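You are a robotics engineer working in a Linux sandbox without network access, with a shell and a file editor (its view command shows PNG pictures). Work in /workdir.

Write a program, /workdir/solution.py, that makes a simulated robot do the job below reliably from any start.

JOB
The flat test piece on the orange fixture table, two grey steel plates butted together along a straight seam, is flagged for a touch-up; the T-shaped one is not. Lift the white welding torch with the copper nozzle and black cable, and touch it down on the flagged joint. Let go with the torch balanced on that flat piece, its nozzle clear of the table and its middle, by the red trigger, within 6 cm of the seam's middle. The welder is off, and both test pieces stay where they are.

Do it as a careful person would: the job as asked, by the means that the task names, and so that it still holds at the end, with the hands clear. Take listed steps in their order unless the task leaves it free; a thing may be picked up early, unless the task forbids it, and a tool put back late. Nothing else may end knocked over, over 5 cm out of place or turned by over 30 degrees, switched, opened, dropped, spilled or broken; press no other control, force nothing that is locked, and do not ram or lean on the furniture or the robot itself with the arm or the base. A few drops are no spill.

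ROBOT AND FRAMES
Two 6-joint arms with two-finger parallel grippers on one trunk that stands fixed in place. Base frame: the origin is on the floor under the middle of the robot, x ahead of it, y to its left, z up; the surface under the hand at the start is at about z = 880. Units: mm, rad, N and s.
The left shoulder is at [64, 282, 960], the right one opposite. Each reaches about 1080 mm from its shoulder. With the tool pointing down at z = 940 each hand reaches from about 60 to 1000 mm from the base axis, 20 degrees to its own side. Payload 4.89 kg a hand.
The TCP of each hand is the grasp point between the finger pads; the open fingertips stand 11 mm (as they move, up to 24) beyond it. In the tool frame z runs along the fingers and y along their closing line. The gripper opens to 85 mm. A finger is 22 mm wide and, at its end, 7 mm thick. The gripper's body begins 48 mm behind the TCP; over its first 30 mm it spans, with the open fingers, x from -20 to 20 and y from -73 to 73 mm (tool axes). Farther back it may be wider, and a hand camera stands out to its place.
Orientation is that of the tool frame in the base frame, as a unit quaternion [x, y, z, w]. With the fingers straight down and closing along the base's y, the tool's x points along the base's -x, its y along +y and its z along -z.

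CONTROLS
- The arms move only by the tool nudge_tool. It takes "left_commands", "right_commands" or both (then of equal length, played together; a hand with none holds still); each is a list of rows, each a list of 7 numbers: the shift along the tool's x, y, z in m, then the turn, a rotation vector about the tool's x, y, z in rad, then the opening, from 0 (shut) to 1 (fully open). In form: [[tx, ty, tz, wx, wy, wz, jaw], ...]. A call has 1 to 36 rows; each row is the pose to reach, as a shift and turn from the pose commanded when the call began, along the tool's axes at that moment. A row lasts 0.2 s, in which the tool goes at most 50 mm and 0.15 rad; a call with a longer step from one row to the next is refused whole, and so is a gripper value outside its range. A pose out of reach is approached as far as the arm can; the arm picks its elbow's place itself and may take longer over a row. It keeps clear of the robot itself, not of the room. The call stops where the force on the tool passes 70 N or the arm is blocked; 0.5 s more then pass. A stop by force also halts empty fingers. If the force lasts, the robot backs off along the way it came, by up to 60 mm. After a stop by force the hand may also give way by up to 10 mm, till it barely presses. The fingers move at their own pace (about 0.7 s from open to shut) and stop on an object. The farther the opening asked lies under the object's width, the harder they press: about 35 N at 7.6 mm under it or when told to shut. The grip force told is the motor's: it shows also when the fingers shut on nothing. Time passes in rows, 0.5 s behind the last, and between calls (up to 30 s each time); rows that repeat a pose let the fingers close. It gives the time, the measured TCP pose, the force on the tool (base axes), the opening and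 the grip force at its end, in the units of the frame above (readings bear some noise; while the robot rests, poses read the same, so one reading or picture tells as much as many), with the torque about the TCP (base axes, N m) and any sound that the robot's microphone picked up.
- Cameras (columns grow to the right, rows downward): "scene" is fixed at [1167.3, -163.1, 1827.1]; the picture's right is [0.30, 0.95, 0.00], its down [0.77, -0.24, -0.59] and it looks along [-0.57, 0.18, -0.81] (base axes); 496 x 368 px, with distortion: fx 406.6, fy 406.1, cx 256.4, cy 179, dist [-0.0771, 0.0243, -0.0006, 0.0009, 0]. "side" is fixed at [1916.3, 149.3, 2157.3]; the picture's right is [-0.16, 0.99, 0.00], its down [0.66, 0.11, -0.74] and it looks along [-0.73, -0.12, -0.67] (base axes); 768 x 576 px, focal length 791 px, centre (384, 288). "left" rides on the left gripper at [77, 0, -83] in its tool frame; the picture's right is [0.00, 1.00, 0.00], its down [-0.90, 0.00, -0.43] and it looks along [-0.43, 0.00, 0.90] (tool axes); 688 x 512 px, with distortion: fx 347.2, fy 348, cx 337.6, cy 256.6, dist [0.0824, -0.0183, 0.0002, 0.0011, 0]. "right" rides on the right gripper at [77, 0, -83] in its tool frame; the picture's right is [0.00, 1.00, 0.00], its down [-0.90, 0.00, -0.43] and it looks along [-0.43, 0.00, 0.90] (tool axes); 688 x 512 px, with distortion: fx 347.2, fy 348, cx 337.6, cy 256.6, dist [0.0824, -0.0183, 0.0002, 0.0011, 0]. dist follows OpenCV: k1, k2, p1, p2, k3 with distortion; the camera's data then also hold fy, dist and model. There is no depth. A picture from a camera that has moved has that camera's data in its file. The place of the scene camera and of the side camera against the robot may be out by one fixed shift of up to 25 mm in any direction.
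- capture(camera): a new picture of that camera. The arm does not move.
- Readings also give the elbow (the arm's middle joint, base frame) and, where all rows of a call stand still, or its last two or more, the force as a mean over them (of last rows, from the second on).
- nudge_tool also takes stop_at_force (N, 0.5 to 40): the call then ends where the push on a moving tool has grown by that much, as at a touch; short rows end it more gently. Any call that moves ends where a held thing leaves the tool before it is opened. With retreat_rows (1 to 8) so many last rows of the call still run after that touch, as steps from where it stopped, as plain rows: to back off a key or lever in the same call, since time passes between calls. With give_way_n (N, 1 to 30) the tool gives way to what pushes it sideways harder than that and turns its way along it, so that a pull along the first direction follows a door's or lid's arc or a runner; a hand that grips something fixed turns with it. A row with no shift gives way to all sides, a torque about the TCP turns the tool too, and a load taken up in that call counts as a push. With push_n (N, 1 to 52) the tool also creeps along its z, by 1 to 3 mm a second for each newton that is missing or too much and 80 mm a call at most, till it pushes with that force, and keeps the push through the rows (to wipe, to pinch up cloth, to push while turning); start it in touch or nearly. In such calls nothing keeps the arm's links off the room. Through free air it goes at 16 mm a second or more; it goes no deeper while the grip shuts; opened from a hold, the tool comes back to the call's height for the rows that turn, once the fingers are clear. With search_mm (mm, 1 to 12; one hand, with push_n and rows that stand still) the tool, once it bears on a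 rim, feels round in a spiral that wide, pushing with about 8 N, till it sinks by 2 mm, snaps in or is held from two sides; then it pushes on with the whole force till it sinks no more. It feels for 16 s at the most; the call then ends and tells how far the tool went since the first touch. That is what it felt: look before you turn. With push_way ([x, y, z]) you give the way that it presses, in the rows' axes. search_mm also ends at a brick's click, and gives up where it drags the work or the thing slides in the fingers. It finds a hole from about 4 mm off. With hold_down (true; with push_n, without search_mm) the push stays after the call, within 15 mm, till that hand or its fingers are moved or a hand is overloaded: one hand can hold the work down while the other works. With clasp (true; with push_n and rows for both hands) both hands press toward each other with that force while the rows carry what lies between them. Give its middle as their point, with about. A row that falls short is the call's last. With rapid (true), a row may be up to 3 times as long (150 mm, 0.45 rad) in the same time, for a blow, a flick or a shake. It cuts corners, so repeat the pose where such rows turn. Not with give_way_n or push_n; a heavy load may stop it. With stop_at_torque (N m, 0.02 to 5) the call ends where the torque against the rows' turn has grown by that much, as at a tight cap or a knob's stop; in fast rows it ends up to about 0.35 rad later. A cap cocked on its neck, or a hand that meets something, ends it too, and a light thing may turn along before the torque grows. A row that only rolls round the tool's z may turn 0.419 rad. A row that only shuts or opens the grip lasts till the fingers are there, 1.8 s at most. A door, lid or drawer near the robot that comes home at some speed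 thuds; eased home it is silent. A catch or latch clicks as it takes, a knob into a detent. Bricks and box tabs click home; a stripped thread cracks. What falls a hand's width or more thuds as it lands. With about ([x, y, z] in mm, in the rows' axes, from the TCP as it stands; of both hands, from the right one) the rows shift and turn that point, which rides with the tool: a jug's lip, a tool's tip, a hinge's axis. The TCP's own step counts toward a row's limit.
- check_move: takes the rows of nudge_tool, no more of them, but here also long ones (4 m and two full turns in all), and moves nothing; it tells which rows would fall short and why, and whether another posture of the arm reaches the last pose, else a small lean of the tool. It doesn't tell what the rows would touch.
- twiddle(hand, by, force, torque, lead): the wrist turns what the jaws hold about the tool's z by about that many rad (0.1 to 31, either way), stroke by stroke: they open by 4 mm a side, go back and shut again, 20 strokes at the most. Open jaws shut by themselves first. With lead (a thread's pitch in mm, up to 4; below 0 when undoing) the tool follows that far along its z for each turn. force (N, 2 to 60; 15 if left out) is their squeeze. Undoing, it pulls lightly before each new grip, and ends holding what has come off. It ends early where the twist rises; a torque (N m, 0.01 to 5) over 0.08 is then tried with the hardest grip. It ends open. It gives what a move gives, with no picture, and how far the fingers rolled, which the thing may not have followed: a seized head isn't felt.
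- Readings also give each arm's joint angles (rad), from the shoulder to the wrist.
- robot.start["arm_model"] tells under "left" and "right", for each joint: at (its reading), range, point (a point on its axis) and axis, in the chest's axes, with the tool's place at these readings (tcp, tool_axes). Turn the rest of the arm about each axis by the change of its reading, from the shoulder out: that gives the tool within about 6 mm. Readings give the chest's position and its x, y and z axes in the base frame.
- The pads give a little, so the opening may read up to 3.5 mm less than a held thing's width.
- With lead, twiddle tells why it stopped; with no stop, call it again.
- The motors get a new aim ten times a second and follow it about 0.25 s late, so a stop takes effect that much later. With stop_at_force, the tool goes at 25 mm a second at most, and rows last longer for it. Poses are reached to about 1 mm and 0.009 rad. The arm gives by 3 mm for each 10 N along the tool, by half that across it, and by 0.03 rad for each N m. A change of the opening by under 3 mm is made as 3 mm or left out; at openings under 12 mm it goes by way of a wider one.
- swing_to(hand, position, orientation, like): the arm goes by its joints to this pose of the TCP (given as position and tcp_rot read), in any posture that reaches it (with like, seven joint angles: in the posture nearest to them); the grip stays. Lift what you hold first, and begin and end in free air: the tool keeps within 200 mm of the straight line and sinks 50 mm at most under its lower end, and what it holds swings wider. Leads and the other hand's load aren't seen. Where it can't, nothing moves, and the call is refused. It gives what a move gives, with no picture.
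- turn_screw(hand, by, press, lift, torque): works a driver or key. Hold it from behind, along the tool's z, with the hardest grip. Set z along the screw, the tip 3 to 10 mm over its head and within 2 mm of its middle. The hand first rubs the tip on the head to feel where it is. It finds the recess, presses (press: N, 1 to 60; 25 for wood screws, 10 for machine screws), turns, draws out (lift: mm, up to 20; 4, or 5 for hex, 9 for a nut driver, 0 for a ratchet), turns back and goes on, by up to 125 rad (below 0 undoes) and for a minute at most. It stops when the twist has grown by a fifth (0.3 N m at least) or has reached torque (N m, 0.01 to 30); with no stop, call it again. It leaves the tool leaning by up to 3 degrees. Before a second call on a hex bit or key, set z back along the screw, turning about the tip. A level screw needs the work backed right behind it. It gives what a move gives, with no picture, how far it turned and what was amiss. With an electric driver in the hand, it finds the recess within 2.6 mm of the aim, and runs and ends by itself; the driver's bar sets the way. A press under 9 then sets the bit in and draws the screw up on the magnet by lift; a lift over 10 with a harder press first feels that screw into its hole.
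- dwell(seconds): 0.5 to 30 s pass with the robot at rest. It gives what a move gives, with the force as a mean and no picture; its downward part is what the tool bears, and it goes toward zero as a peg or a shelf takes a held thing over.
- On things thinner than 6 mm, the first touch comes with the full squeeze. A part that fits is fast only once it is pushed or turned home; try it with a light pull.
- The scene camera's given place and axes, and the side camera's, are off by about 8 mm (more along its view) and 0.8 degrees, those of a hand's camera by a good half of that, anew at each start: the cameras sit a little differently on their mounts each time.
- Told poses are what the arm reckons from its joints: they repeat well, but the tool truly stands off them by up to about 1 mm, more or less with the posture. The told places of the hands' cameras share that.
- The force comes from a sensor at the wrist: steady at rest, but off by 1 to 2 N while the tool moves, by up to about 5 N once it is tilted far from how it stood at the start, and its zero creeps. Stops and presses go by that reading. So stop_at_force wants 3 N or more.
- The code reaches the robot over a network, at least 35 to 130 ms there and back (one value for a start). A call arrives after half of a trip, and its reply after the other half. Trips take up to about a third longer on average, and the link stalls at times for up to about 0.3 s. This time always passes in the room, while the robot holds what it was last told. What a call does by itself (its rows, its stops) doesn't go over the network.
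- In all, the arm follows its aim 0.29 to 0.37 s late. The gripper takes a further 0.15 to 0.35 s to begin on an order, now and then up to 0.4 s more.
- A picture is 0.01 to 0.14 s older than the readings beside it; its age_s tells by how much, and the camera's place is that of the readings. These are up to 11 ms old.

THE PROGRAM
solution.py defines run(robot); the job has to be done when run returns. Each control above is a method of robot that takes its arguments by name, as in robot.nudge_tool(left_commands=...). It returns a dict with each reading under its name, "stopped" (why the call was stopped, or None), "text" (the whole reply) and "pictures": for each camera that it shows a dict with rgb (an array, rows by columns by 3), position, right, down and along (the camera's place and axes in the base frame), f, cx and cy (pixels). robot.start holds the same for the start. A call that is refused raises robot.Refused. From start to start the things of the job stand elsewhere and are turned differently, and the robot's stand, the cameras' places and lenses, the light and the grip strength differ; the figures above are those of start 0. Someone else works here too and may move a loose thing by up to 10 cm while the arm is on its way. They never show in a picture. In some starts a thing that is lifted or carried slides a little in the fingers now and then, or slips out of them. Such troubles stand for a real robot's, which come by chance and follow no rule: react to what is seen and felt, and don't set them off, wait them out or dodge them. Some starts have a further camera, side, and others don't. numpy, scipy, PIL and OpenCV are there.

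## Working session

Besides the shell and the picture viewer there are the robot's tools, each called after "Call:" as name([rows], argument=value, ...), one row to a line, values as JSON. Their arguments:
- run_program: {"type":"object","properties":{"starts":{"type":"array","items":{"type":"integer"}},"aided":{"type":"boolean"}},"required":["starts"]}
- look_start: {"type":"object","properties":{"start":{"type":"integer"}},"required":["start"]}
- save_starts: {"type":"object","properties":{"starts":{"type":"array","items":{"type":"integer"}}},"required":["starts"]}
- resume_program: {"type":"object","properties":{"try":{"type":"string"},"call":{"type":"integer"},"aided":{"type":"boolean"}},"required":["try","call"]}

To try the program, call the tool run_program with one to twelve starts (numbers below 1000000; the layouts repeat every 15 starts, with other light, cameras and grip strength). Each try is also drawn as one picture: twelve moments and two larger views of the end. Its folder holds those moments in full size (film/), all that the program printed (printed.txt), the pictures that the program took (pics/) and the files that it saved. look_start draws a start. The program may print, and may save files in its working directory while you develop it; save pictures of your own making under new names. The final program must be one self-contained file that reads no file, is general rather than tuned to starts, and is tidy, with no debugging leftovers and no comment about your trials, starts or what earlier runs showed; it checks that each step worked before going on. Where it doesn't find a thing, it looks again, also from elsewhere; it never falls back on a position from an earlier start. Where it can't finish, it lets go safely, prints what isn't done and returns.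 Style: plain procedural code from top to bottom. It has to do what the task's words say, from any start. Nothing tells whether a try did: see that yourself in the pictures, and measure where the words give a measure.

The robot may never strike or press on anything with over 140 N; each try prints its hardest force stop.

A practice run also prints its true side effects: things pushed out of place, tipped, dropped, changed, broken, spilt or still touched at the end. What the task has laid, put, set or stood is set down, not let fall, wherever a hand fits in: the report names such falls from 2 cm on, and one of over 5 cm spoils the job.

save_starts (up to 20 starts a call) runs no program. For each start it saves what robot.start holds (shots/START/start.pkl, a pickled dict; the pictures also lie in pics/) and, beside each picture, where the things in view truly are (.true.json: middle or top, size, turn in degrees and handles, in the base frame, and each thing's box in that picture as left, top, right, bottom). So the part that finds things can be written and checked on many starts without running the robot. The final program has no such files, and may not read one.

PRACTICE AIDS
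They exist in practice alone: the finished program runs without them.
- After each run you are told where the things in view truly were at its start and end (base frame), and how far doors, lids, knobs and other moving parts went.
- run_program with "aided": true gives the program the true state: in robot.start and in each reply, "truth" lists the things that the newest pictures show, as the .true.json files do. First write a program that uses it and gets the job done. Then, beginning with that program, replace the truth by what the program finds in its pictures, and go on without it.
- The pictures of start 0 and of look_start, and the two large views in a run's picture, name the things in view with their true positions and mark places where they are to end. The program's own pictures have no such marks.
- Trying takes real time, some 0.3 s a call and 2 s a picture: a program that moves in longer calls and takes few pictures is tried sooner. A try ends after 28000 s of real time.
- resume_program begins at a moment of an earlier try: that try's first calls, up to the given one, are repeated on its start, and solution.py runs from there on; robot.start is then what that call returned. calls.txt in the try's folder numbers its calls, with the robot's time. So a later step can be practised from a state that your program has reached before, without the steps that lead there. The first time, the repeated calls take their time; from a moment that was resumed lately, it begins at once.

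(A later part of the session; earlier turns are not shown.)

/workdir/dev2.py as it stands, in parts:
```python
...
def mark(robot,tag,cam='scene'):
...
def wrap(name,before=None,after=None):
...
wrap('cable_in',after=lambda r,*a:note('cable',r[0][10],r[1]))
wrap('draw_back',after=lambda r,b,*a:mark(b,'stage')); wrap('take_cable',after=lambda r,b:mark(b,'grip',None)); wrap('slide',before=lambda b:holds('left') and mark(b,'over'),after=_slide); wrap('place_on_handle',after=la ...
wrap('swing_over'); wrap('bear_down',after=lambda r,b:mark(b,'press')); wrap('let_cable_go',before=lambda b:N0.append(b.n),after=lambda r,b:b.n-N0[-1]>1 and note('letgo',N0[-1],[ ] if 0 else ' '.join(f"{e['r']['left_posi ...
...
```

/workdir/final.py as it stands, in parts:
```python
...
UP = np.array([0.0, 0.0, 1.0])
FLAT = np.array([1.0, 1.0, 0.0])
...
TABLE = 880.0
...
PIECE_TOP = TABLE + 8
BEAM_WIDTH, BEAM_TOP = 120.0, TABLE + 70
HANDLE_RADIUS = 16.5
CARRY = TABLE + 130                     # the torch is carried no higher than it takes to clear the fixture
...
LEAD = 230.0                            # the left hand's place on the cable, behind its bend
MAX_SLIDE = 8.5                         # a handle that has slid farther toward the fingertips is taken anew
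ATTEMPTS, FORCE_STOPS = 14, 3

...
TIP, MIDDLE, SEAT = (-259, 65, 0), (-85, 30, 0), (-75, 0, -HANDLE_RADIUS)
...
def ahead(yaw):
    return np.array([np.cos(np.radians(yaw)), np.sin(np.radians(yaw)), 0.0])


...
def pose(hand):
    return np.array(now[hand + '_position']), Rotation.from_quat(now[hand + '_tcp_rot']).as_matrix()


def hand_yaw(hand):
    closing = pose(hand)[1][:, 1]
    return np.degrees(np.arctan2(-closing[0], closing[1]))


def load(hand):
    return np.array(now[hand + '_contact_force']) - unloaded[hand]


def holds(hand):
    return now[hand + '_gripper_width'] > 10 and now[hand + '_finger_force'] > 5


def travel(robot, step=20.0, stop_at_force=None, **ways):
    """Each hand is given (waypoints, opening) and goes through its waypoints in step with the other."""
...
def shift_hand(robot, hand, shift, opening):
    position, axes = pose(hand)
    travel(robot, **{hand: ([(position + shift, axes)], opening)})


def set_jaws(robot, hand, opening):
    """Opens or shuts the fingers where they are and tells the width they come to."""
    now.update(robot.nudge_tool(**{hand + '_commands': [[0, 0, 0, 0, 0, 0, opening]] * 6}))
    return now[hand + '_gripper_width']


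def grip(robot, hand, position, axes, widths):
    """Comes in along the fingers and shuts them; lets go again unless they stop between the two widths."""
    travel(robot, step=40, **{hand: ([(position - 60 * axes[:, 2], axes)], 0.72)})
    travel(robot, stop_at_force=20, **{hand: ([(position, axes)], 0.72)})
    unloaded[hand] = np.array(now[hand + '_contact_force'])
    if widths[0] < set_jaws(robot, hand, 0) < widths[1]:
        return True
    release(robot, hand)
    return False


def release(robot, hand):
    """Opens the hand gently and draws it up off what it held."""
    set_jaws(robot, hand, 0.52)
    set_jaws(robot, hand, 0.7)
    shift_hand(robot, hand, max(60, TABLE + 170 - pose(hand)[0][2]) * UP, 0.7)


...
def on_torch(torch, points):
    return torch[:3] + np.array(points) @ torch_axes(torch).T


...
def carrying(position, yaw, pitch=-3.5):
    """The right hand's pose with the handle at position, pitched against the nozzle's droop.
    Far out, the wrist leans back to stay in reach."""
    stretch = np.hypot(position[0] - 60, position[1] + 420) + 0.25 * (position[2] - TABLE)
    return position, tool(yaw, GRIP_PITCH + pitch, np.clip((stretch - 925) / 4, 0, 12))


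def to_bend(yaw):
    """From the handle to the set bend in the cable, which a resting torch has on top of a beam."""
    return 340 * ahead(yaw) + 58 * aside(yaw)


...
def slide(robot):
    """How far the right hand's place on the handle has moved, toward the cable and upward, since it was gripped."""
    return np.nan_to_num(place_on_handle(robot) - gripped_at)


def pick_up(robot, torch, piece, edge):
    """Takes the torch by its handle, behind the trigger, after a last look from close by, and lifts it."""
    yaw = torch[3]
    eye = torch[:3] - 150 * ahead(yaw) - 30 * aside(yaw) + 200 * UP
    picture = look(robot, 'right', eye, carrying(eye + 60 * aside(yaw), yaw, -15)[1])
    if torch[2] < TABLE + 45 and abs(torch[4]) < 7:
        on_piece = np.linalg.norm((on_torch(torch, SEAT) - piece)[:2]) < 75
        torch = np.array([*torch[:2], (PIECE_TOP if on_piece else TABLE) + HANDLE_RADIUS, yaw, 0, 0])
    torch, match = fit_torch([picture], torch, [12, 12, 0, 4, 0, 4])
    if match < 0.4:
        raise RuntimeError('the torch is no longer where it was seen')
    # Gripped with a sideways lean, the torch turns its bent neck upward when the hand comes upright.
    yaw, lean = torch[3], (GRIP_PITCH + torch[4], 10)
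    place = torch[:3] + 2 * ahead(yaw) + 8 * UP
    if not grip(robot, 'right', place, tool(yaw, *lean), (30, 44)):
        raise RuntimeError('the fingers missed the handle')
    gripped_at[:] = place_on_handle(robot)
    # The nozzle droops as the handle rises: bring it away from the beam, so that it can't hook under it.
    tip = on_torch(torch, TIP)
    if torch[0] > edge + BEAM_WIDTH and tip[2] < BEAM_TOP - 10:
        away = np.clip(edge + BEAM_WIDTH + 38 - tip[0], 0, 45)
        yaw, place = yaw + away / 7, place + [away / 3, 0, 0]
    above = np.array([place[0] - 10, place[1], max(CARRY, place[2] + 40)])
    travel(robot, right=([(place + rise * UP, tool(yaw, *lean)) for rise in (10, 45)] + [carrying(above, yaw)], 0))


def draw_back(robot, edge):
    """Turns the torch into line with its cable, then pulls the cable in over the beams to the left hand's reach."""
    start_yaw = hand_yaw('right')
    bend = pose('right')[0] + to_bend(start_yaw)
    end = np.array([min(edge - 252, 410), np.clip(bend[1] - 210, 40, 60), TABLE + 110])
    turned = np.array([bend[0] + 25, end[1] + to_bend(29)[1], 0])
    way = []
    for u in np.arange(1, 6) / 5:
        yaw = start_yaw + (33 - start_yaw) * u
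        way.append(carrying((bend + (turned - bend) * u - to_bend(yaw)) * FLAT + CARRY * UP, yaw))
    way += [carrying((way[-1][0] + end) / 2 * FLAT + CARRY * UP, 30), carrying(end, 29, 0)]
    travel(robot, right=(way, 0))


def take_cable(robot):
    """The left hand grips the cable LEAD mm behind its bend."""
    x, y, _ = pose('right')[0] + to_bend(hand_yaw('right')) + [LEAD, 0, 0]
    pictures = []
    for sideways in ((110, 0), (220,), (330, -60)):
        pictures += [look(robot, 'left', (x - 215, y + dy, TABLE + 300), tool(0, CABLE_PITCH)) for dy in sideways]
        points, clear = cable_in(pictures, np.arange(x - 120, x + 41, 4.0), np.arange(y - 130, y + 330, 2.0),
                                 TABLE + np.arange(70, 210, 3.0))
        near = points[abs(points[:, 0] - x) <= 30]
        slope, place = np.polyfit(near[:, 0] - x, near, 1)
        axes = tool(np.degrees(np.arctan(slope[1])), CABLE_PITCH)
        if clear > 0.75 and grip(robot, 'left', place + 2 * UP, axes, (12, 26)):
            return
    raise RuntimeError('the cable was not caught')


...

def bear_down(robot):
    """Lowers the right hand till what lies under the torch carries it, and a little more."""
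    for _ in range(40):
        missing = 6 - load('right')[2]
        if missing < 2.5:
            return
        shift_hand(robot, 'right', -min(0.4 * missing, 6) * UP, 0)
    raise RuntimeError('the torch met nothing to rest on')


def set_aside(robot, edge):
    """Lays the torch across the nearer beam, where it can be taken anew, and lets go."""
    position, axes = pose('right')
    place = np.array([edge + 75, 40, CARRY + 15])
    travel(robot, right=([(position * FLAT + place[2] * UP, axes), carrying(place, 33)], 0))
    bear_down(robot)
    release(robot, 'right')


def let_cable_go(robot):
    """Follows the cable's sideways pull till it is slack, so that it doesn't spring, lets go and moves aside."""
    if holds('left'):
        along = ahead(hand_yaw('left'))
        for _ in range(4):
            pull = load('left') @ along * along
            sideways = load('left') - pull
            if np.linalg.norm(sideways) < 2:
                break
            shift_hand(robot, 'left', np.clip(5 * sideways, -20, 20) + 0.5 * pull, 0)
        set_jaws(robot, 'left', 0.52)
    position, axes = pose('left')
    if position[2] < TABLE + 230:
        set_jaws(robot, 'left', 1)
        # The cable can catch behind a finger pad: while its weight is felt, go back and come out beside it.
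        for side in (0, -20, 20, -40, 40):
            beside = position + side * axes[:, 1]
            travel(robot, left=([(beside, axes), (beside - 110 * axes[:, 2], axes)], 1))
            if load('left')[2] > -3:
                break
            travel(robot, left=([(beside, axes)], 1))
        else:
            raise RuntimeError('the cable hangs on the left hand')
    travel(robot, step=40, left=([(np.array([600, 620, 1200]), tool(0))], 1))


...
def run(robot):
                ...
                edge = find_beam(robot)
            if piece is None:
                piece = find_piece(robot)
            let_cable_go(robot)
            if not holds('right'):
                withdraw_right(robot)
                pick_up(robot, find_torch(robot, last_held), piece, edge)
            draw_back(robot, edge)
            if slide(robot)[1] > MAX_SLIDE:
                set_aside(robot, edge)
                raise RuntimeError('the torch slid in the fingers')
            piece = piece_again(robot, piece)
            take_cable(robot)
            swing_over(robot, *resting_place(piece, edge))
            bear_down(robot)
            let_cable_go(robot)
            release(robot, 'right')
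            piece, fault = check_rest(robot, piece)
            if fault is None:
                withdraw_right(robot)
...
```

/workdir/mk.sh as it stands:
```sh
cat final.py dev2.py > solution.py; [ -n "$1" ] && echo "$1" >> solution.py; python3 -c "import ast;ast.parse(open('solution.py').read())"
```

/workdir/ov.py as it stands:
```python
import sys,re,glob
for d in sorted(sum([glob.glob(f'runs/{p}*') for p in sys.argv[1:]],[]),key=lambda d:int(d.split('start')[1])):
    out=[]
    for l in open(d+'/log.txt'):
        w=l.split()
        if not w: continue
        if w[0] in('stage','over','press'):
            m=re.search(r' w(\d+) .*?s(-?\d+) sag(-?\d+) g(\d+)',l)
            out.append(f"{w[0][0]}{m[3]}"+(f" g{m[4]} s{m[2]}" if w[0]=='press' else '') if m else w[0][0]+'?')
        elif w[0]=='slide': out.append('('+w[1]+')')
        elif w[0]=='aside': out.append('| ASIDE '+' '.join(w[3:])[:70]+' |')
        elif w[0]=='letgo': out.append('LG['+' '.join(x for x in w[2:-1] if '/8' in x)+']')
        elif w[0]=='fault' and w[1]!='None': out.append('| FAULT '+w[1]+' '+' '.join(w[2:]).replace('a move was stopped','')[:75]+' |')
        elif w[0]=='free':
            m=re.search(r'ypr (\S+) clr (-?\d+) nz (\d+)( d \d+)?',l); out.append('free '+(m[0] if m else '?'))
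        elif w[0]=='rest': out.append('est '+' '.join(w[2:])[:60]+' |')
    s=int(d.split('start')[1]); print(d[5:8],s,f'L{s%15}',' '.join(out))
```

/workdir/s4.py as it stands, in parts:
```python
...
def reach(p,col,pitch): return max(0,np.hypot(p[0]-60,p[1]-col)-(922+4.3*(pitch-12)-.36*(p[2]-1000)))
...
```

View /workdir/runs/047_start121/film.png

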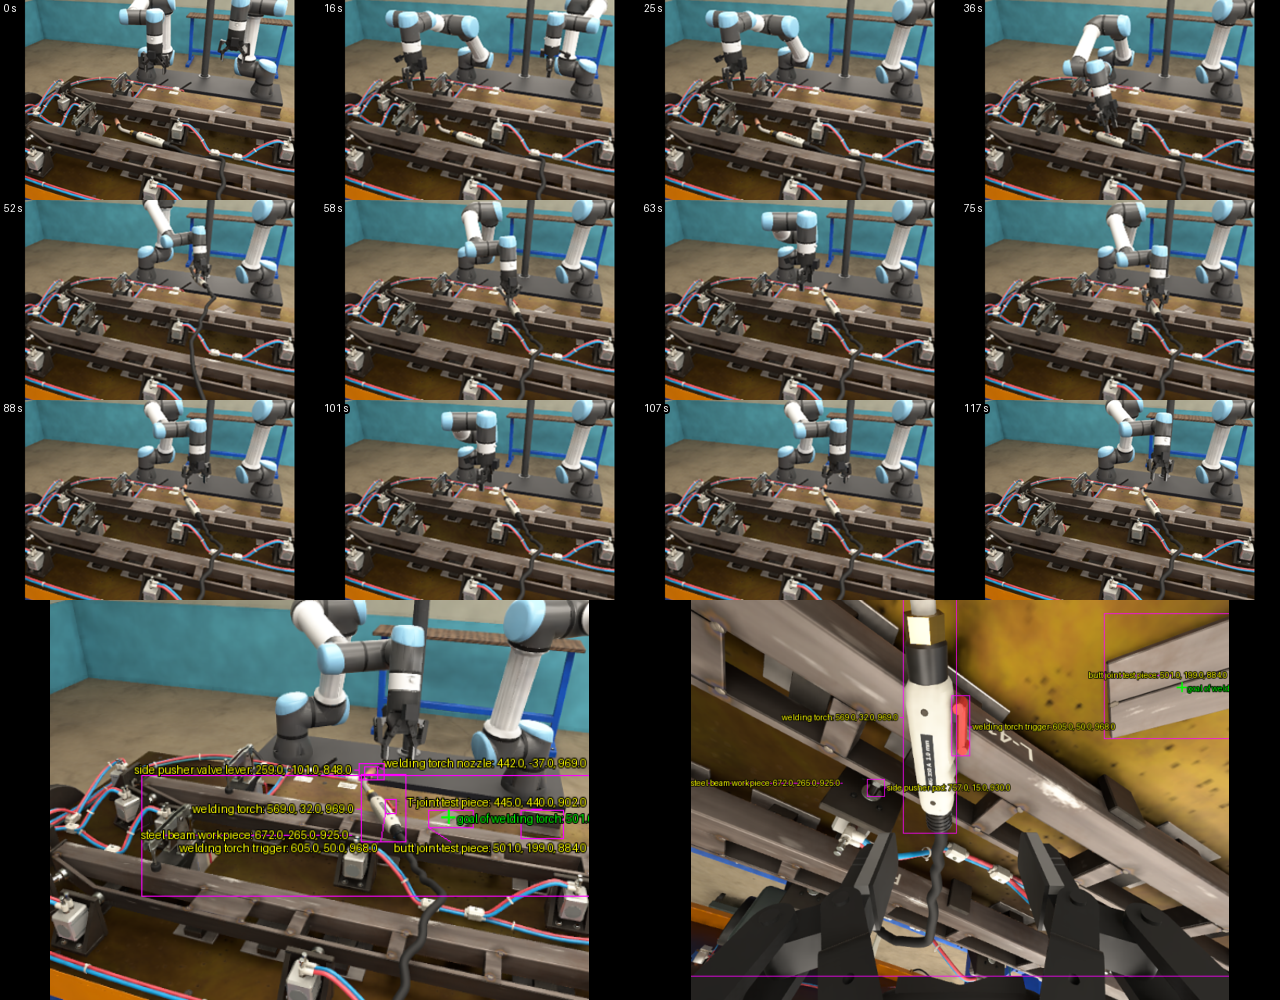

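```bash
cd /workdir; grep -e ^seat -e ^fault -e ^stage runs/047_start50/log.txt | cut -c1-120; python3 - <<'EOF'
import pickle,numpy as np
R=pickle.load(open('runs/047_start50/rec.pkl','rb'))
for i,e in enumerate(R):
    r=e['r']
    if r.get('stopped') and 'left the' in r['stopped']:
        q=R[i-1]['r'] if 'right_position' in R[i-1]['r'] else R[i-2]['r']
        print(e['n'],len(e['args']['right_commands']),np.round(q['right_position']),q['right_gripper_width'],q['right_contact_force'],'->',np.round(r['right_position']),r['right_gripper_width'],r['right_contact_force'],round(r['time_s']-q['time_s'],1),r['stopped'][8:])
print(R[20]['r']['text'][:1500])
EOF
```

```text
seat 0.7,15.6
fault pick_up a move was stopped in row 7 (right hand): the held thing left the tool 903,-128,1002 602,619,1201
seat -2.1,13.9
stage  c37 t74 R 408,38,992 w36 F 11.2,0.8,-10.4 T 414,42,970 ypr 28.5,5.4,13.9 clr 70 nz 958 s-5 sag22 g23
seat -9.0,27.7
fault set_aside a move was stopped in row 21 (right hand): the held thing left the too 731,42,1024 600,620,1200
seat -0.4,14.7
fault draw_back a move was stopped in row 12 (right hand): the held thing left the too 625,24,1011 600,620,1200
seat 1.4,14.8
fault draw_back a move was stopped in row 12 (right hand): the held thing left the too 606,26,1010 600,620,1200
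seat -1.4,15.3
stage  c86 t166 R 408,38,989 w37 F 10.0,0.3,-10.8 T 412,40,967 ypr 28.0,6.9,13.9 clr 60 nz 949 s-2 sag21 g23
seat -5.6,27.3
fault pick_up a move was stopped in row 6 (right hand): the force on the tool change 737,56,971 600,620,1200
seat 1.8,5.6
stage  c127 t237 R 409,38,989 w37 F 11.3,0.6,-10.3 T 408,36,976 ypr 27.9,7.1,12.1 clr 67 nz 956 s4 sag12 g23
seat 0.2,16.8
seat -0.3,11.6
fault draw_back a move was stopped in row 11 (right hand): the held thing left the too 636,25,1010 600,620,1200
seat 1.2,15.1
stage  c177 t323 R 409,39,990 w36 F 10.5,0.3,-11.0 T 408,38,972 ypr 28.0,7.1,12.1 clr 63 nz 952 s4 sag17 g22
seat 0.1,22.0
seat 3.4,24.6
seat 2.5,9.5
stage  c231 t420 R 408,60,991 w36 F 2.2,2.4,-10.2 T 410,61,969 ypr 31.5,9.7,10.9 clr 47 nz 938 s1 sag21 g22
seat -1.7,26.3
fault set_aside a move was stopped in row 21 (right hand): the held thing left the too 734,29,1025 600,620,1200
seat -0.6,5.4
fault pick_up a move was stopped in row 6 (right hand): the held thing left the tool 728,42,1010 600,620,1200
seat -0.2,7.4
fault pick_up a move was stopped in row 6 (right hand): the held thing left the tool 731,49,1010 600,620,1200
seat 1.1,7.5
stage  c274 t498 R 410,40,989 w36 F 10.8,0.8,-10.1 T 405,37,981 ypr 27.5,6.6,11.0 clr 73 nz 962 s6 sag7 g23
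seat 3.2,10.6
seat 4.3,12.2
23 9 [ 910. -130.  909.] 36.4 [-0.6, -2.7, 9.4] -> [ 903. -128. 1002.] 0.0 [-0.9, -0.4, 0.9] 2.1 in row 7 (right hand): the held thing left the tool; the commanded pose is now the measured oneTraceback (most recent call last):
  File "<stdin>", line 7, in <module>
KeyError: 'right_position'
```

```bash
cd /workdir; python3 - <<'EOF'
s=open('final.py').read()
def rep(a,b):
    global s
    assert s.count(a)==1,(s.count(a),a)
    s=s.replace(a,b)
def between(a,b,new):
    global s
    i=s.index(a); j=s.index(b,i) if b else len(s)
    s=s[:i]+new+s[j:]
rep("MAX_SLIDE = 8.5 ","MAX_SLIDE = 6.5 ")
rep("ATTEMPTS, FORCE_STOPS = 14, 3","ATTEMPTS, FORCE_STOPS = 24, 4")
rep('''    travel(robot, stop_at_force=20, **{hand: ([(position, axes)], 0.72)})
''','''    try:
        travel(robot, stop_at_force=20, **{hand: ([(position, axes)], 0.72)})
    except RuntimeError:
        # A touch just short of the aim is a fingertip on the support: ease off and grip from there.
        if np.linalg.norm(pose(hand)[0] - position) > 16:
            raise
        shift_hand(robot, hand, -4 * axes[:, 2], 0.72)
''')
rep('''    if torch[2] < TABLE + 45 and abs(torch[4]) < 7:
        on_piece = np.linalg.norm((on_torch(torch, SEAT) - piece)[:2]) < 75
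        torch = np.array([*torch[:2], (PIECE_TOP if on_piece else TABLE) + HANDLE_RADIUS, yaw, 0, 0])
''','''    # The height of a level torch is known better from what it lies on than from the pictures.
    if torch[2] < TABLE + 45 and abs(torch[4]) < 7:
        on_piece = np.linalg.norm((on_torch(torch, SEAT) - piece)[:2]) < 75
        torch = np.array([*torch[:2], (PIECE_TOP if on_piece else TABLE) + HANDLE_RADIUS, yaw, 0, 0])
    elif -20 < torch[0] - edge < BEAM_WIDTH + 20 and abs(torch[4]) < 7:
        torch = np.array([*torch[:2], BEAM_TOP + HANDLE_RADIUS - 2, *torch[3:]])
''')
i=s.index("def set_aside(robot, edge):"); j=s.index("def let_cable_go(robot):"); s=s[:i]+s[j:]
i=s.index("def bear_down(robot):"); j=s.index("def let_cable_go(robot):"); bd=s[i:j]; s=s[:i]+s[j:]
between("def draw_back(robot, edge):","def take_cable(",bd+'''def set_aside(robot, edge):
    """Lays the torch across the nearer beam, where it can be taken anew, and lets go."""
    position, axes = pose('right')
    travel(robot, right=([(position * FLAT + CARRY * UP, axes), carrying(np.array([edge + 70, 35, CARRY]), 33)], 0))
    bear_down(robot)
    release(robot, 'right')


def draw_back(robot, edge):
    """Turns the torch into line with its cable, then pulls the cable in over the beams to the left hand's reach."""
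    start_yaw = hand_yaw('right')
    bend = pose('right')[0] + to_bend(start_yaw)
    end = np.array([min(edge - 252, 410), np.clip(bend[1] - 210, 40, 60), TABLE + 110])
    turned = np.array([bend[0] + 25, end[1] + to_bend(29)[1], 0])
    way = []
    for u in np.arange(1, 6) / 5:
        yaw = start_yaw + (33 - start_yaw) * u
        way.append(carrying((bend + (turned - bend) * u - to_bend(yaw)) * FLAT + CARRY * UP, yaw))
    travel(robot, right=(way, 0))
    if way[-1][0][0] > edge and slide(robot)[1] > MAX_SLIDE:
        set_aside(robot, edge)
        raise RuntimeError('the torch slid in the fingers')
    travel(robot, right=([carrying((way[-1][0] + end) / 2 * FLAT + CARRY * UP, 30), carrying(end, 29, 0)], 0))


''')
rep('''            if slide(robot)[1] > MAX_SLIDE:
                set_aside(robot, edge)
                raise RuntimeError('the torch slid in the fingers')
            piece =''','''            piece =''')
rep('''    if holds('left'):
        along = ahead(hand_yaw('left'))''','''    at_cable = holds('left') or pose('left')[0][2] < TABLE + 200
    if holds('left'):
        along = ahead(hand_yaw('left'))''')
rep('''    position, axes = pose('left')
    if position[2] < TABLE + 230:
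        set_jaws(robot, 'left', 1)
''','''    if at_cable:
        set_jaws(robot, 'left', 1)
        position, axes = pose('left')
''')
open('final.py','w').write(s)
d=open('dev2.py').read()
d=d.replace("wrap('slide',before=lambda b:holds('left') and mark(b,'over')","wrap('slide',before=lambda b:mark(b,'over' if holds('left') else 'mid')")
open('dev2.py','w').write(d)
o=open('ov.py').read()
o=o.replace("in('stage','over','press')","in('mid','stage','over','press')")
open('ov.py','w').write(o)
EOF
awk 'length>120' final.py; sh mk.sh "FSL[0]=1"
```

```text
(no output)
```

Call:
run_program(starts=[121,50,114,112,126], aided=true)

```text
start 121: the program ran to its end; ended at 189 s after 111 calls; force stops 0; side effects: none; picture: runs/048_start121/film.png
truly, at the start (base frame, mm): welding torch middle [819.0, -163.0, 896.0], turned -50.0 degrees; butt joint test piece middle [501.0, 199.0, 884.0], turned -34.0 degrees; toggle clamp arm middle [581.0, -385.0, 1013.0], turned to -0.1 degrees (shut -3.0, open 78.0); clamp piston rod middle [490.0, -385.0, 968.0], slid to -0.1 (shut -4.0, open 50.0); steel beam workpiece middle [672.0, 265.0, 925.0], turned -90.0 degrees; side pusher pad middle [757.0, 15.0, 930.0], slid to 1.0 (shut -22.0, open 3.0); welding torch nozzle middle [784.0, -303.0, 896.0], turned -50.0 degrees; welding torch trigger middle [830.0, -125.0, 896.0], slid to -0.0 (shut 0.0, open 4.0); clamp piston rod middle [840.0, -385.0, 968.0], slid to -0.1 (shut -4.0, open 50.0); side pusher pad middle [757.0, -465.0, 930.0], slid to 1.0 (shut -22.0, open 3.0); T-joint test piece middle [445.0, 440.0, 902.0], turned -90.0 degrees; toggle clamp arm middle [931.0, -385.0, 1013.0], turned to -0.1 degrees (shut -3.0, open 78.0);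 side pusher valve lever middle [259.0, -101.0, 848.0], turned to 50.0 degrees (shut -50.0, open 50.0); clamp valve lever middle [259.0, -256.0, 848.0], turned to 50.0 degrees (shut -50.0, open 50.0); side pusher pad middle [757.0, 475.0, 930.0], slid to 1.0 (shut -22.0, open 3.0)
truly, at the end (base frame, mm): welding torch middle [479.0, 201.0, 902.0], turned -50.0 degrees; butt joint test piece middle [501.0, 199.0, 884.0], turned -34.0 degrees; welding torch trigger middle [489.0, 239.0, 903.0], slid to -0.0 (shut 0.0, open 4.0); welding torch nozzle middle [443.0, 61.0, 901.0], turned -50.0 degrees; toggle clamp arm middle [581.0, 845.0, 1013.0], turned to -0.1 degrees (shut -3.0, open 78.0); steel beam workpiece middle [672.0, 265.0, 925.0], turned -90.0 degrees; T-joint test piece middle [445.0, 440.0, 902.0], turned -90.0 degrees; clamp piston rod middle [490.0, 845.0, 968.0], slid to -0.1 (shut -4.0, open 50.0); side pusher pad middle [757.0, 475.0, 930.0], slid to 1.0 (shut -22.0, open 3.0); side pusher valve lever middle [259.0, -101.0, 848.0], turned to 50.0 degrees (shut -50.0, open 50.0)
truly, parts that move: toggle clamp arm turns from -3 (shut) to 78 (open) degrees: -0.1 at the start, -0.1 to -0.1 on the way, -0.1 at the end; clamp piston rod slides from -4 (shut) to 50 (open) mm: -0.1 at the start, -0.1 to -0.1 on the way, -0.1 at the end; side pusher pad slides from -22 (shut) to 3 (open) mm: 1 at the start, 0.9 to 1 on the way, 1 at the end; welding torch trigger slides from 0 (shut) to 4 (open) mm: -0 at the start, -0 to -0 on the way, -0 at the end; toggle clamp arm turns from -3 (shut) to 78 (open) degrees: -0.1 at the start, -0.1 to -0.1 on the way, -0.1 at the end; side pusher valve lever turns from -50 (shut) to 50 (open) degrees: 50 at the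 start, 50 to 50 on the way, 50 at the end; clamp valve lever turns from -50 (shut) to 50 (open) degrees: 50 at the start, 50 to 50 on the way, 50 at the end; end pusher pad slides from -22 (shut) to 3 (open) mm: 0.8 at the start, 0.8 to 0.8 on the way, 0.8 at the end

start 50: the program ran to its end; ended at 178 s after 104 calls; force stops 0; side effects: none; picture: runs/048_start50/film.png
truly, at the start (base frame, mm): welding torch middle [869.0, -214.0, 896.0], turned -50.0 degrees; butt joint test piece middle [550.0, 171.0, 884.0], turned -162.0 degrees; steel beam workpiece middle [722.0, 215.0, 925.0], turned -90.0 degrees; T-joint test piece middle [495.0, 390.0, 902.0], turned -90.0 degrees; toggle clamp arm middle [630.0, -435.0, 1013.0], turned to -0.1 degrees (shut -3.0, open 78.0); clamp piston rod middle [540.0, -435.0, 968.0], slid to -0.1 (shut -4.0, open 50.0); side pusher valve lever middle [309.0, -151.0, 848.0], turned to 50.0 degrees (shut -50.0, open 50.0); side pusher pad middle [807.0, -35.0, 930.0], slid to 1.0 (shut -22.0, open 3.0); side pusher pad middle [807.0, 425.0, 930.0], slid to 1.0 (shut -22.0, open 3.0); clamp valve lever middle [309.0, -306.0, 848.0], turned to 50.0 degrees (shut -50.0, open 50.0); welding torch nozzle middle [834.0, -353.0, 896.0], turned -50.0 degrees; welding torch trigger middle [880.0, -175.0, 896.0], slid to -0.0 (shut 0.0, open 4.0)
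truly, at the end (base frame, mm): welding torch middle [532.0, 168.0, 903.0], turned -49.0 degrees; butt joint test piece middle [550.0, 171.0, 884.0], turned -162.0 degrees; welding torch trigger middle [542.0, 206.0, 904.0], slid to -0.0 (shut 0.0, open 4.0); welding torch nozzle middle [499.0, 28.0, 899.0], turned -48.0 degrees; toggle clamp arm middle [631.0, 795.0, 1013.0], turned to -0.1 degrees (shut -3.0, open 78.0); steel beam workpiece middle [722.0, 215.0, 925.0], turned -90.0 degrees; clamp piston rod middle [540.0, 795.0, 968.0], slid to -0.1 (shut -4.0, open 50.0); T-joint test piece middle [495.0, 390.0, 902.0], turned -90.0 degrees; side pusher pad middle [807.0, 425.0, 930.0], slid to 1.0 (shut -22.0, open 3.0); clamp piston rod middle [890.0, 795.0, 968.0], slid to -0.1 (shut -4.0, open 50.0); side pusher pad middle [807.0, -35.0, 930.0], slid to 1.0 (shut -22.0, open 3.0); side pusher pad middle [807.0, 870.0, 930.0], slid to 1.0 (shut -22.0, open 3.0); side pusher valve lever middle [309.0, -151.0, 848.0], turned to 50.0 degrees (shut -50.0, open 50.0)
truly, parts that move: toggle clamp arm turns from -3 (shut) to 78 (open) degrees: -0.1 at the start, -0.1 to -0.1 on the way, -0.1 at the end; clamp piston rod slides from -4 (shut) to 50 (open) mm: -0.1 at the start, -0.1 to -0.1 on the way, -0.1 at the end; side pusher valve lever turns from -50 (shut) to 50 (open) degrees: 50 at the start, 50 to 50 on the way, 50 at the end; side pusher pad slides from -22 (shut) to 3 (open) mm: 1 at the start, 0.8 to 1 on the way, 1 at the end; clamp valve lever turns from -50 (shut) to 50 (open) degrees: 50 at the start, 50 to 50 on the way, 50 at the end; welding torch trigger slides from 0 (shut) to 4 (open) mm: -0 at the start, -0 to -0 on the way, -0 at the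 end; toggle clamp arm turns from -3 (shut) to 78 (open) degrees: -0.1 at the start, -0.1 to -0.1 on the way, -0.1 at the end; toggle clamp arm turns from -3 (shut) to 78 (open) degrees: -0.1 at the start, -0.1 to -0.1 on the way, -0.1 at the end

start 114: the program ran to its end; ended at 555 s after 284 calls; force stops 1, the hardest at 86 N; side effects: none; picture: runs/048_start114/film.png
truly, at the start (base frame, mm): welding torch middle [819.0, -213.0, 896.0], turned -50.0 degrees; butt joint test piece middle [517.0, 48.0, 884.0], turned 79.0 degrees; steel beam workpiece middle [672.0, 215.0, 925.0], turned -90.0 degrees; toggle clamp arm middle [580.0, -435.0, 1013.0], turned to -0.1 degrees (shut -3.0, open 78.0); clamp piston rod middle [490.0, -435.0, 968.0], slid to -0.1 (shut -4.0, open 50.0); side pusher pad middle [757.0, -35.0, 930.0], slid to 1.0 (shut -22.0, open 3.0); T-joint test piece middle [445.0, 390.0, 902.0], turned -90.0 degrees; side pusher pad middle [757.0, 425.0, 930.0], slid to 1.0 (shut -22.0, open 3.0); welding torch nozzle middle [784.0, -353.0, 896.0], turned -50.0 degrees; clamp valve lever middle [259.0, -306.0, 848.0], turned to 50.0 degrees (shut -50.0, open 50.0); side pusher valve lever middle [259.0, -151.0, 848.0], turned to 50.0 degrees (shut -50.0, open 50.0); welding torch trigger middle [830.0, -175.0, 896.0], slid to -0.0 (shut 0.0, open 4.0); clamp piston rod middle [840.0, -435.0, 968.0], slid to -0.1 (shut -4.0, open 50.0); side pusher pad middle [757.0, -515.0, 930.0], slid to 1.0 (shut -22.0, open 3.0)
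truly, at the end (base frame, mm): welding torch middle [493.0, 45.0, 902.0], turned -49.0 degrees; butt joint test piece middle [517.0, 48.0, 884.0], turned 79.0 degrees; welding torch trigger middle [503.0, 84.0, 903.0], slid to -0.0 (shut 0.0, open 4.0); welding torch nozzle middle [461.0, -96.0, 901.0], turned -48.0 degrees; toggle clamp arm middle [581.0, 795.0, 1013.0], turned to -0.1 degrees (shut -3.0, open 78.0); clamp piston rod middle [490.0, 795.0, 968.0], slid to -0.1 (shut -4.0, open 50.0); steel beam workpiece middle [672.0, 215.0, 925.0], turned -90.0 degrees; side pusher valve lever middle [259.0, -151.0, 848.0], turned to 50.0 degrees (shut -50.0, open 50.0); side pusher pad middle [757.0, -35.0, 930.0], slid to 1.0 (shut -22.0, open 3.0); side pusher pad middle [757.0, 425.0, 930.0], slid to 1.0 (shut -22.0, open 3.0); side pusher pad middle [757.0, 870.0, 930.0], slid to 1.0 (shut -22.0, open 3.0); T-joint test piece middle [445.0, 390.0, 902.0], turned -90.0 degrees
truly, parts that move: toggle clamp arm turns from -3 (shut) to 78 (open) degrees: -0.1 at the start, -0.1 to -0.1 on the way, -0.1 at the end; clamp piston rod slides from -4 (shut) to 50 (open) mm: -0.1 at the start, -0.1 to -0.1 on the way, -0.1 at the end; side pusher pad slides from -22 (shut) to 3 (open) mm: 1 at the start, 0.9 to 1 on the way, 1 at the end; clamp valve lever turns from -50 (shut) to 50 (open) degrees: 50 at the start, 50 to 50 on the way, 50 at the end; side pusher valve lever turns from -50 (shut) to 50 (open) degrees: 50 at the start, 50 to 50 on the way, 50 at the end; welding torch trigger slides from 0 (shut) to 4 (open) mm: -0 at the start, -0 to 1 on the way, -0 at the end; toggle clamp arm turns from -3 (shut) to 78 (open) degrees: -0.1 at the start, -0.1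 to -0.1 on the way, -0.1 at the end; toggle clamp arm turns from -3 (shut) to 78 (open) degrees: -0.1 at the start, -0.1 to -0.1 on the way, -0.1 at the end

start 112: the program ran to its end; ended at 229 s after 138 calls; force stops 0; side effects: none; picture: runs/048_start112/film.png
truly, at the start (base frame, mm): welding torch middle [869.0, -164.0, 896.0], turned -50.0 degrees; butt joint test piece middle [562.0, 271.0, 884.0], turned -100.0 degrees; toggle clamp arm middle [631.0, -385.0, 1013.0], turned to -0.1 degrees (shut -3.0, open 78.0); clamp piston rod middle [540.0, -385.0, 968.0], slid to -0.1 (shut -4.0, open 50.0); steel beam workpiece middle [722.0, 265.0, 925.0], turned -90.0 degrees; T-joint test piece middle [495.0, 440.0, 902.0], turned -90.0 degrees; side pusher pad middle [807.0, 475.0, 930.0], slid to 1.0 (shut -22.0, open 3.0); clamp valve lever middle [309.0, -256.0, 848.0], turned to 50.0 degrees (shut -50.0, open 50.0); side pusher valve lever middle [309.0, -101.0, 848.0], turned to 50.0 degrees (shut -50.0, open 50.0); welding torch nozzle middle [834.0, -303.0, 896.0], turned -50.0 degrees; side pusher pad middle [807.0, 15.0, 930.0], slid to 1.0 (shut -22.0, open 3.0)
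truly, at the end (base frame, mm): welding torch middle [544.0, 270.0, 903.0], turned -46.0 degrees; butt joint test piece middle [562.0, 271.0, 884.0], turned -100.0 degrees; welding torch trigger middle [552.0, 309.0, 905.0], slid to -0.0 (shut 0.0, open 4.0); welding torch nozzle middle [517.0, 129.0, 899.0], turned -46.0 degrees; steel beam workpiece middle [722.0, 265.0, 925.0], turned -90.0 degrees; T-joint test piece middle [495.0, 440.0, 902.0], turned -90.0 degrees; toggle clamp arm middle [631.0, 845.0, 1013.0], turned to -0.1 degrees (shut -3.0, open 78.0); clamp piston rod middle [540.0, 845.0, 968.0], slid to -0.1 (shut -4.0, open 50.0); side pusher pad middle [807.0, 475.0, 930.0], slid to 1.0 (shut -22.0, open 3.0); side pusher pad middle [807.0, 15.0, 930.0], slid to 1.0 (shut -22.0, open 3.0)
truly, parts that move: toggle clamp arm turns from -3 (shut) to 78 (open) degrees: -0.1 at the start, -0.1 to -0.1 on the way, -0.1 at the end; clamp piston rod slides from -4 (shut) to 50 (open) mm: -0.1 at the start, -0.1 to -0.1 on the way, -0.1 at the end; side pusher pad slides from -22 (shut) to 3 (open) mm: 1 at the start, 0.9 to 1 on the way, 1 at the end; clamp valve lever turns from -50 (shut) to 50 (open) degrees: 50 at the start, 50 to 50 on the way, 50 at the end; side pusher valve lever turns from -50 (shut) to 50 (open) degrees: 50 at the start, 50 to 50 on the way, 50 at the end; toggle clamp arm turns from -3 (shut) to 78 (open) degrees: -0.1 at the start, -0.1 to -0.1 on the way, -0.1 at the end; toggle clamp arm turns from -3 (shut) to 78 (open) degrees: -0.1 at the start, -0.1 to -0.1 on the way, -0.1 at the end; welding torch trigger slides from 0 (shut) to 4 (open) mm: -0 at the start, -0 to -0 on the way, -0 at the end

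start 126: the program ran to its end; ended at 165 s after 96 calls; force stops 0; side effects: none; picture: runs/048_start126/film.png
truly, at the start (base frame, mm): welding torch middle [869.0, -214.0, 896.0], turned -50.0 degrees; butt joint test piece middle [590.0, 234.0, 884.0], turned -169.0 degrees; toggle clamp arm middle [630.0, -435.0, 1013.0], turned to -0.1 degrees (shut -3.0, open 78.0); clamp piston rod middle [540.0, -435.0, 968.0], slid to -0.1 (shut -4.0, open 50.0); steel beam workpiece middle [722.0, 215.0, 925.0], turned -90.0 degrees; T-joint test piece middle [495.0, 390.0, 902.0], turned -90.0 degrees; welding torch nozzle middle [834.0, -353.0, 896.0], turned -50.0 degrees; side pusher pad middle [807.0, -35.0, 930.0], slid to 1.0 (shut -22.0, open 3.0); clamp piston rod middle [890.0, -435.0, 968.0], slid to -0.1 (shut -4.0, open 50.0); welding torch trigger middle [880.0, -175.0, 896.0], slid to -0.0 (shut 0.0, open 4.0); side pusher pad middle [807.0, -515.0, 930.0], slid to 1.0 (shut -22.0, open 3.0); side pusher pad middle [807.0, 425.0, 930.0], slid to 1.0 (shut -22.0, open 3.0); clamp valve lever middle [309.0, -306.0, 848.0], turned to 50.0 degrees (shut -50.0, open 50.0); side pusher valve lever middle [309.0, -151.0, 848.0], turned to 50.0 degrees (shut -50.0, open 50.0); toggle clamp arm middle [980.0, -435.0, 1013.0], turned to -0.1 degrees (shut -3.0, open 78.0)
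truly, at the end (base frame, mm): welding torch middle [559.0, 234.0, 903.0], turned -43.0 degrees; butt joint test piece middle [590.0, 234.0, 884.0], turned -169.0 degrees; welding torch trigger middle [566.0, 273.0, 904.0], slid to -0.0 (shut 0.0, open 4.0); welding torch nozzle middle [541.0, 91.0, 900.0], turned -43.0 degrees; toggle clamp arm middle [631.0, 795.0, 1013.0], turned to -0.1 degrees (shut -3.0, open 78.0); steel beam workpiece middle [722.0, 215.0, 925.0], turned -90.0 degrees; T-joint test piece middle [495.0, 390.0, 902.0], turned -90.0 degrees; clamp piston rod middle [540.0, 795.0, 968.0], slid to -0.1 (shut -4.0, open 50.0); side pusher pad middle [807.0, 425.0, 930.0], slid to 1.0 (shut -22.0, open 3.0); side pusher pad middle [807.0, 870.0, 930.0], slid to 1.0 (shut -22.0, open 3.0); side pusher pad middle [807.0, -35.0, 930.0], slid to 1.0 (shut -22.0, open 3.0)
truly, parts that move: toggle clamp arm turns from -3 (shut) to 78 (open) degrees: -0.1 at the start, -0.1 to -0.1 on the way, -0.1 at the end; clamp piston rod slides from -4 (shut) to 50 (open) mm: -0.1 at the start, -0.1 to -0.1 on the way, -0.1 at the end; side pusher pad slides from -22 (shut) to 3 (open) mm: 1 at the start, 0.9 to 1 on the way, 1 at the end; welding torch trigger slides from 0 (shut) to 4 (open) mm: -0 at the start, -0 to -0 on the way, -0 at the end; clamp valve lever turns from -50 (shut) to 50 (open) degrees: 50 at the start, 50 to 50 on the way, 50 at the end; side pusher valve lever turns from -50 (shut) to 50 (open) degrees: 50 at the start, 50 to 50 on the way, 50 at the end; toggle clamp arm turns from -3 (shut) to 78 (open) degrees: -0.1 at the start, -0.1 to -0.1 on the way, -0.1 at the end; end pusher pad slides from -22 (shut) to 3 (open) mm: 0.8 at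 the start, 0.8 to 0.8 on the way, 0.8 at the end
```

```bash
cd /workdir; python3 ov.py 048 | sed 's/(right hand): the held thing left the too/LEFT/g'; echo; cut -c1-150 runs/048_start114/log.txt | grep -e ^fault -e ^torch -e ^close -e ^free -e ^cable
```

```text
048 50 L5 | FAULT pick_up  in row 8 LEFTl 904,-130,1005 600,619, | m22 (1.9,12.9) p22 g22 s-0 | ASIDE T 730,37,965 ypr 35.8,-2.9,2.3 clr 90 nz 978 | | FAULT draw_back the torch slid in the fingers 729,34,1039 600,620,1200 | m13 (4.1,3.8) s14 o16 (4.5,5.6) p12 g22 s1 LG[1000/85/-1.1 1105/85/-0.2] free ypr 80.8,1.5,-1.7 clr 8 nz 899 d 22 est 0.71 clr 8,11,11 None |
048 112 L7 m21 (4.8,11.2) p19 g26 s6 | ASIDE T 733,35,965 ypr 36.1,-2.7,1.7 clr 89 nz 977 | | FAULT draw_back the torch slid in the fingers 737,34,1038 600,620,1201 | m9 (3.9,2.2) | FAULT draw_back  in row 7 LEFTl 633,25,1010 600,620,12 | m18 (4.3,8.0) p16 g26 s4 | ASIDE T 735,37,965 ypr 36.0,-2.2,1.7 clr 86 nz 975 | | FAULT draw_back the torch slid in the fingers 738,35,1034 600,620,1200 | m11 (5.0,3.1) s18 o22 (0.9,15.0) p19 g25 s-2 LG[988/85/-0.2 1094/85/-0.3] free ypr 83.7,1.7,-1.7 clr 8 nz 899 d 22 est 0.68 clr 6,9,13 None |
048 114 L9 | FAULT pick_up  in row 9 LEFTl 855,-132,1006 600,620, | m15 (3.5,4.2) p13 g33 s4 | ASIDE T 665,35,966 ypr 34.3,-1.8,1.2 clr 85 nz 974 | | FAULT draw_back the torch slid in the fingers 669,36,1039 600,620,1200 | m18 (1.3,5.8) s20 o22 (1.4,9.0) p18 g32 s0 LG[995/85/0.5 1098/85/0.6] free ypr 81.2,-0.0,-5.8 clr 9 nz 901 d 26 est 0.64 clr 2,9,10 the torch touches the table | | FAULT pick_up  in row 6 LEFTl 530,129,991 601,620,12 | | FAULT pick_up  in row 8 LEFTl 538,132,1010 600,620,1 | | FAULT pick_up  in row 5 LEFTl 542,136,994 600,620,12 | s32 | FAULT swing_over  in row 16 LEFT 478,192,1007 870,613,1 | | FAULT let_cable_go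 the cable hangs on the left hand 478,192,1007 873,600,1028 | | FAULT let_cable_go the cable hangs on the left hand 478,192,1007 847,632,1032 | | FAULT let_cable_go the cable hangs on the left hand 478,192,1007 822,663,1034 | | FAULT let_cable_go the cable hangs on the left hand 478,192,1008 792,697,1045 | | FAULT let_cable_go the cable hangs on the left hand 478,192,1008 764,731,1053 | | FAULT let_cable_go the left hand fell short of its aim 480,192,1007 721,705,1130 | | FAULT let_cable_go  in row 3 (left hand): the force on the tool passed 478,193,1007 714,693,11 | s15 o15 (-3.0,5.7) p13 g33 s-2 LG[992/85/0.8 1094/85/0.7] free ypr 81.3,0.1,-5.2 clr 9 nz 901 d 27 est 0.65 clr 4,9,11 None |
048 121 L1 m16 (3.9,4.4) p13 g22 s3 | ASIDE T 684,35,965 ypr 36.1,-2.5,1.7 clr 88 nz 976 | | FAULT draw_back the torch slid in the fingers 685,34,1036 599,620,1200 | m10 (4.5,3.7) | FAULT draw_back  in row 7 LEFTl 573,27,1011 600,620,12 | m15 (5.0,4.0) s15 o23 (7.9,11.6) p17 g22 s0 LG[981/85/-0.2 1086/85/1.6] free ypr 80.1,0.1,-5.2 clr 9 nz 901 d 25 est 0.70 clr 5,12,5 None |
048 126 L6 m14 (1.4,2.4) p12 g28 s0 | ASIDE T 730,38,965 ypr 35.6,-2.9,2.3 clr 90 nz 978 | | FAULT draw_back the torch slid in the fingers 731,35,1038 601,620,1201 | m14 (2.3,2.7) s13 o16 (5.6,4.5) p11 g28 s-2 LG[986/85/-0.1 1092/85/-0.2] free ypr 87.1,1.0,-2.9 clr 9 nz 900 d 33 est 0.70 clr 9,12,9 None |

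torch 860,-137,906,80,-0,-3 0.67
fault pick_up a move was stopped in row 9 (right hand): the held thing left the tool 855,-132,1006 600,620,1199
torch 844,-126,906,76,1,10 0.69
close 849,-126,897,75,0,-0 0.66
fault draw_back the torch slid in the fingers 669,36,1039 600,620,1200
torch 662,34,975,35,-3,2 0.61
close 667,35,965,34,-3,-1 0.57
cable 907,121,1001 1.25
free   c97 t174 T 536,126,905 ypr 81.2,-0.0,-5.8 clr 9 nz 901 d 26
torch 532,123,918,81,1,-2 0.73
fault pick_up a move was stopped in row 6 (right hand): the held thing left the tool 530,129,991 601,620,1200
torch 545,126,914,85,-1,10 0.77
fault pick_up a move was stopped in row 8 (right hand): the held thing left the tool 538,132,1010 600,620,1200
torch 546,135,932,77,9,18 0.70
fault pick_up a move was stopped in row 5 (right hand): the held thing left the tool 542,136,994 600,620,1200
torch 550,135,931,78,9,17 0.71
close 550,135,931,78,9,21 0.69
cable 902,364,1004 1.17
fault swing_over a move was stopped in row 16 (right hand): the held thing left the too 478,192,1007 870,613,1054
fault let_cable_go the cable hangs on the left hand 478,192,1007 873,600,1028
fault let_cable_go the cable hangs on the left hand 478,192,1007 847,632,1032
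fault let_cable_go the cable hangs on the left hand 478,192,1007 822,663,1034
fault let_cable_go the cable hangs on the left hand 478,192,1008 792,697,1045
fault let_cable_go the cable hangs on the left hand 478,192,1008 764,731,1053
fault let_cable_go the left hand fell short of its aim 480,192,1007 721,705,1130
fault let_cable_go a move was stopped in row 3 (left hand): the force on the tool passed  478,193,1007 714,693,1128
torch 497,270,906,76,1,-1 0.62
close 501,272,897,75,0,0 0.64
cable 902,303,1046 0.93
free   c278 t547 T 535,124,905 ypr 81.3,0.1,-5.2 clr 9 nz 901 d 27
```

```bash
cd /workdir; grep -n letgo runs/048_start114/log.txt | cut -c1-100; python3 - <<'EOF'
import pickle,numpy as np
R=pickle.load(open('runs/048_start114/rec.pkl','rb'))
k=[i for i,e in enumerate(R) if 'row 16' in (e['r'].get('stopped') or '')][0]
for e in R[k-2:k+22]+R[k+60:k+82]:
    r=e['r']
    if 'left_position' in r: print(e['n'],np.round(r['left_position']),r['left_gripper_width'],r['left_contact_force'],r['left_moment'],r['time_s'],(r['stopped'] or '')[:40])
EOF
ls runs/048_start114/film
```

```text
29:letgo 89 995/20/1.7 996/44/1.0 995/85/0.5 1098/85/0.6 1199/85/0.9
67:letgo 270 991/24/1.2 992/45/0.2 992/85/0.8 1094/85/0.7 1200/85/-0.2
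165 [ 902.  364. 1000.] 61.2 [0.8, 0.9, 1.4] [-0.18, 0.15, 0.04] 286.8 
166 [ 902.  364. 1001.] 14.4 [0.7, -0.2, 1.1] [-0.08, 0.14, 0.22] 289.6 
167 [ 870.  613. 1054.] 16.0 [3.6, -6.0, -1.9] [-0.35, 0.48, -0.83] 293.9 stopped in row 16 (right hand): the held
168 [ 888.  594. 1038.] 16.0 [-2.3, -5.2, -0.3] [-0.34, 0.45, -0.83] 295.4 
169 [ 895.  582. 1030.] 16.4 [-1.9, -3.8, 0.1] [-0.41, 0.47, -0.88] 296.8 
170 [ 900.  573. 1024.] 16.4 [-2.2, -2.8, 0.1] [-0.43, 0.39, -0.94] 298.1 
171 [ 899.  571. 1023.] 44.4 [-1.8, -3.7, 0.4] [-0.23, 0.16, -0.13] 301.4 
172 [ 899.  570. 1022.] 85.2 [-1.6, -3.9, -0.7] [0.02, 0.05, -0.12] 304.9 
173 [ 862.  540. 1116.] 85.2 [6.1, -2.3, -7.1] [-0.05, 0.44, -0.05] 307.4 
174 [ 898.  569. 1028.] 85.2 [-1.3, -3.2, 1.5] [-0.16, 0.14, -0.16] 309.8 
175 [ 875.  522. 1114.] 85.2 [6.3, -2.3, -6.5] [0.03, 0.47, 0.03] 312.5 
176 [ 911.  554. 1027.] 85.2 [-2.9, -4.1, -1.6] [0.03, 0.02, -0.17] 314.9 
177 [ 850.  552. 1115.] 85.2 [7.4, -3.7, -8.3] [0.1, 0.37, 0.01] 317.6 
178 [ 886.  584. 1028.] 85.2 [-1.7, -3.4, 0.7] [-0.13, 0.14, -0.19] 320.0 
179 [ 887.  508. 1116.] 84.8 [3.9, -2.1, -8.0] [0.13, 0.43, 0.02] 323.2 
180 [ 924.  538. 1027.] 85.2 [-4.1, -2.6, 0.2] [-0.15, 0.11, -0.21] 325.5 
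181 [ 838.  569. 1116.] 85.2 [7.7, -4.3, -7.3] [0.17, 0.42, 0.04] 328.9 
182 [ 873.  600. 1028.] 85.2 [0.9, -3.5, 1.1] [-0.03, 0.05, -0.05] 331.2 
183 [ 873.  600. 1028.] 85.2 [1.2, -3.3, 1.1] [-0.05, 0.08, -0.06] 333.2 
184 [ 835.  568. 1121.] 85.2 [7.3, -3.6, -7.4] [0.07, 0.37, 0.01] 335.8 
185 [ 872.  601. 1033.] 85.2 [1.3, -2.7, 0.3] [-0.13, 0.08, -0.09] 338.1 
186 [ 848.  553. 1121.] 85.2 [7.9, -3.0, -8.1] [0.04, 0.45, 0.02] 340.9 
187 [ 884.  585. 1033.] 85.2 [1.1, -2.6, 0.8] [-0.15, 0.13, -0.1] 343.2 
188 [ 822.  584. 1122.] 85.2 [7.1, -4.9, -6.7] [0.17, 0.41, 0.06] 346.0 
227 [ 764.  731. 1053.] 85.2 [9.4, -9.3, -4.2] [0.18, 0.32, -0.05] 446.1 
228 [ 727.  696. 1136.] 85.6 [40.3, -23.9, -24.0] [0.91, 1.61, 0.26] 448.7 
229 [ 758.  736. 1066.] 85.2 [7.2, -8.3, -3.1] [0.11, 0.31, -0.12] 450.8 
230 [ 736.  683. 1140.] 85.6 [26.5, -16.6, -17.4] [0.65, 1.09, 0.12] 453.6 
231 [ 772.  719. 1066.] 85.2 [4.7, -5.8, -1.3] [0.03, 0.33, -0.05] 456.0 
232 [ 721.  705. 1130.] 85.6 [52.3, -31.5, -28.3] [1.25, 2.0, 0.38] 458.7 
233 [ 714.  693. 1128.] 85.6 [24.7, -13.9, -13.3] [0.41, 0.85, 0.21] 459.8 stopped in row 3 (left hand): the force 
234 [ 592.  625. 1206.] 85.2 [-0.5, 0.5, 0.0] [-0.09, -0.08, -0.01] 462.4 
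235 [ 592.  625. 1206.] 85.2 [0.1, 0.1, 0.1] [-0.04, 0.0, 0.0] 464.9 
236 [ 592.  625. 1206.] 85.2 [0.7, 0.4, 0.4] [-0.07, 0.09, 0.02] 467.3 
238 [ 592.  625. 1206.] 85.2 [0.1, -0.4, -0.3] [0.04, 0.02, 0.03] 469.3 
240 [ 592.  625. 1206.] 85.2 [0.1, 0.2, 0.1] [-0.06, 0.02, 0.02] 472.6 
242 [ 592.  625. 1206.] 85.2 [-0.3, 0.2, 0.2] [-0.04, -0.03, 0.03] 474.5 
243 [ 592.  625. 1206.] 85.2 [-1.0, 0.1, 0.1] [-0.04, -0.11, 0.05] 478.2 
244 [ 591.  625. 1206.] 85.2 [-0.1, 0.6, 0.6] [-0.11, 0.01, 0.03] 481.0 
246 [ 592.  625. 1206.] 85.2 [-0.4, -0.1, 1.0] [0.0, -0.04, 0.04] 483.6 
247 [ 592.  625. 1205.] 85.2 [-0.2, 0.1, 0.3] [-0.05, -0.04, 0.03] 488.2 
248 [ 592.  625. 1205.] 85.2 [-0.8, -0.2, -0.3] [0.01, -0.12, 0.03] 490.1 
00_0s.png
01_41s.png
02_72s.png
03_85s.png
04_115s.png
05_153s.png
06_207s.png
07_273s.png
08_380s.png
09_446s.png
10_512s.png
11_555s.png
```

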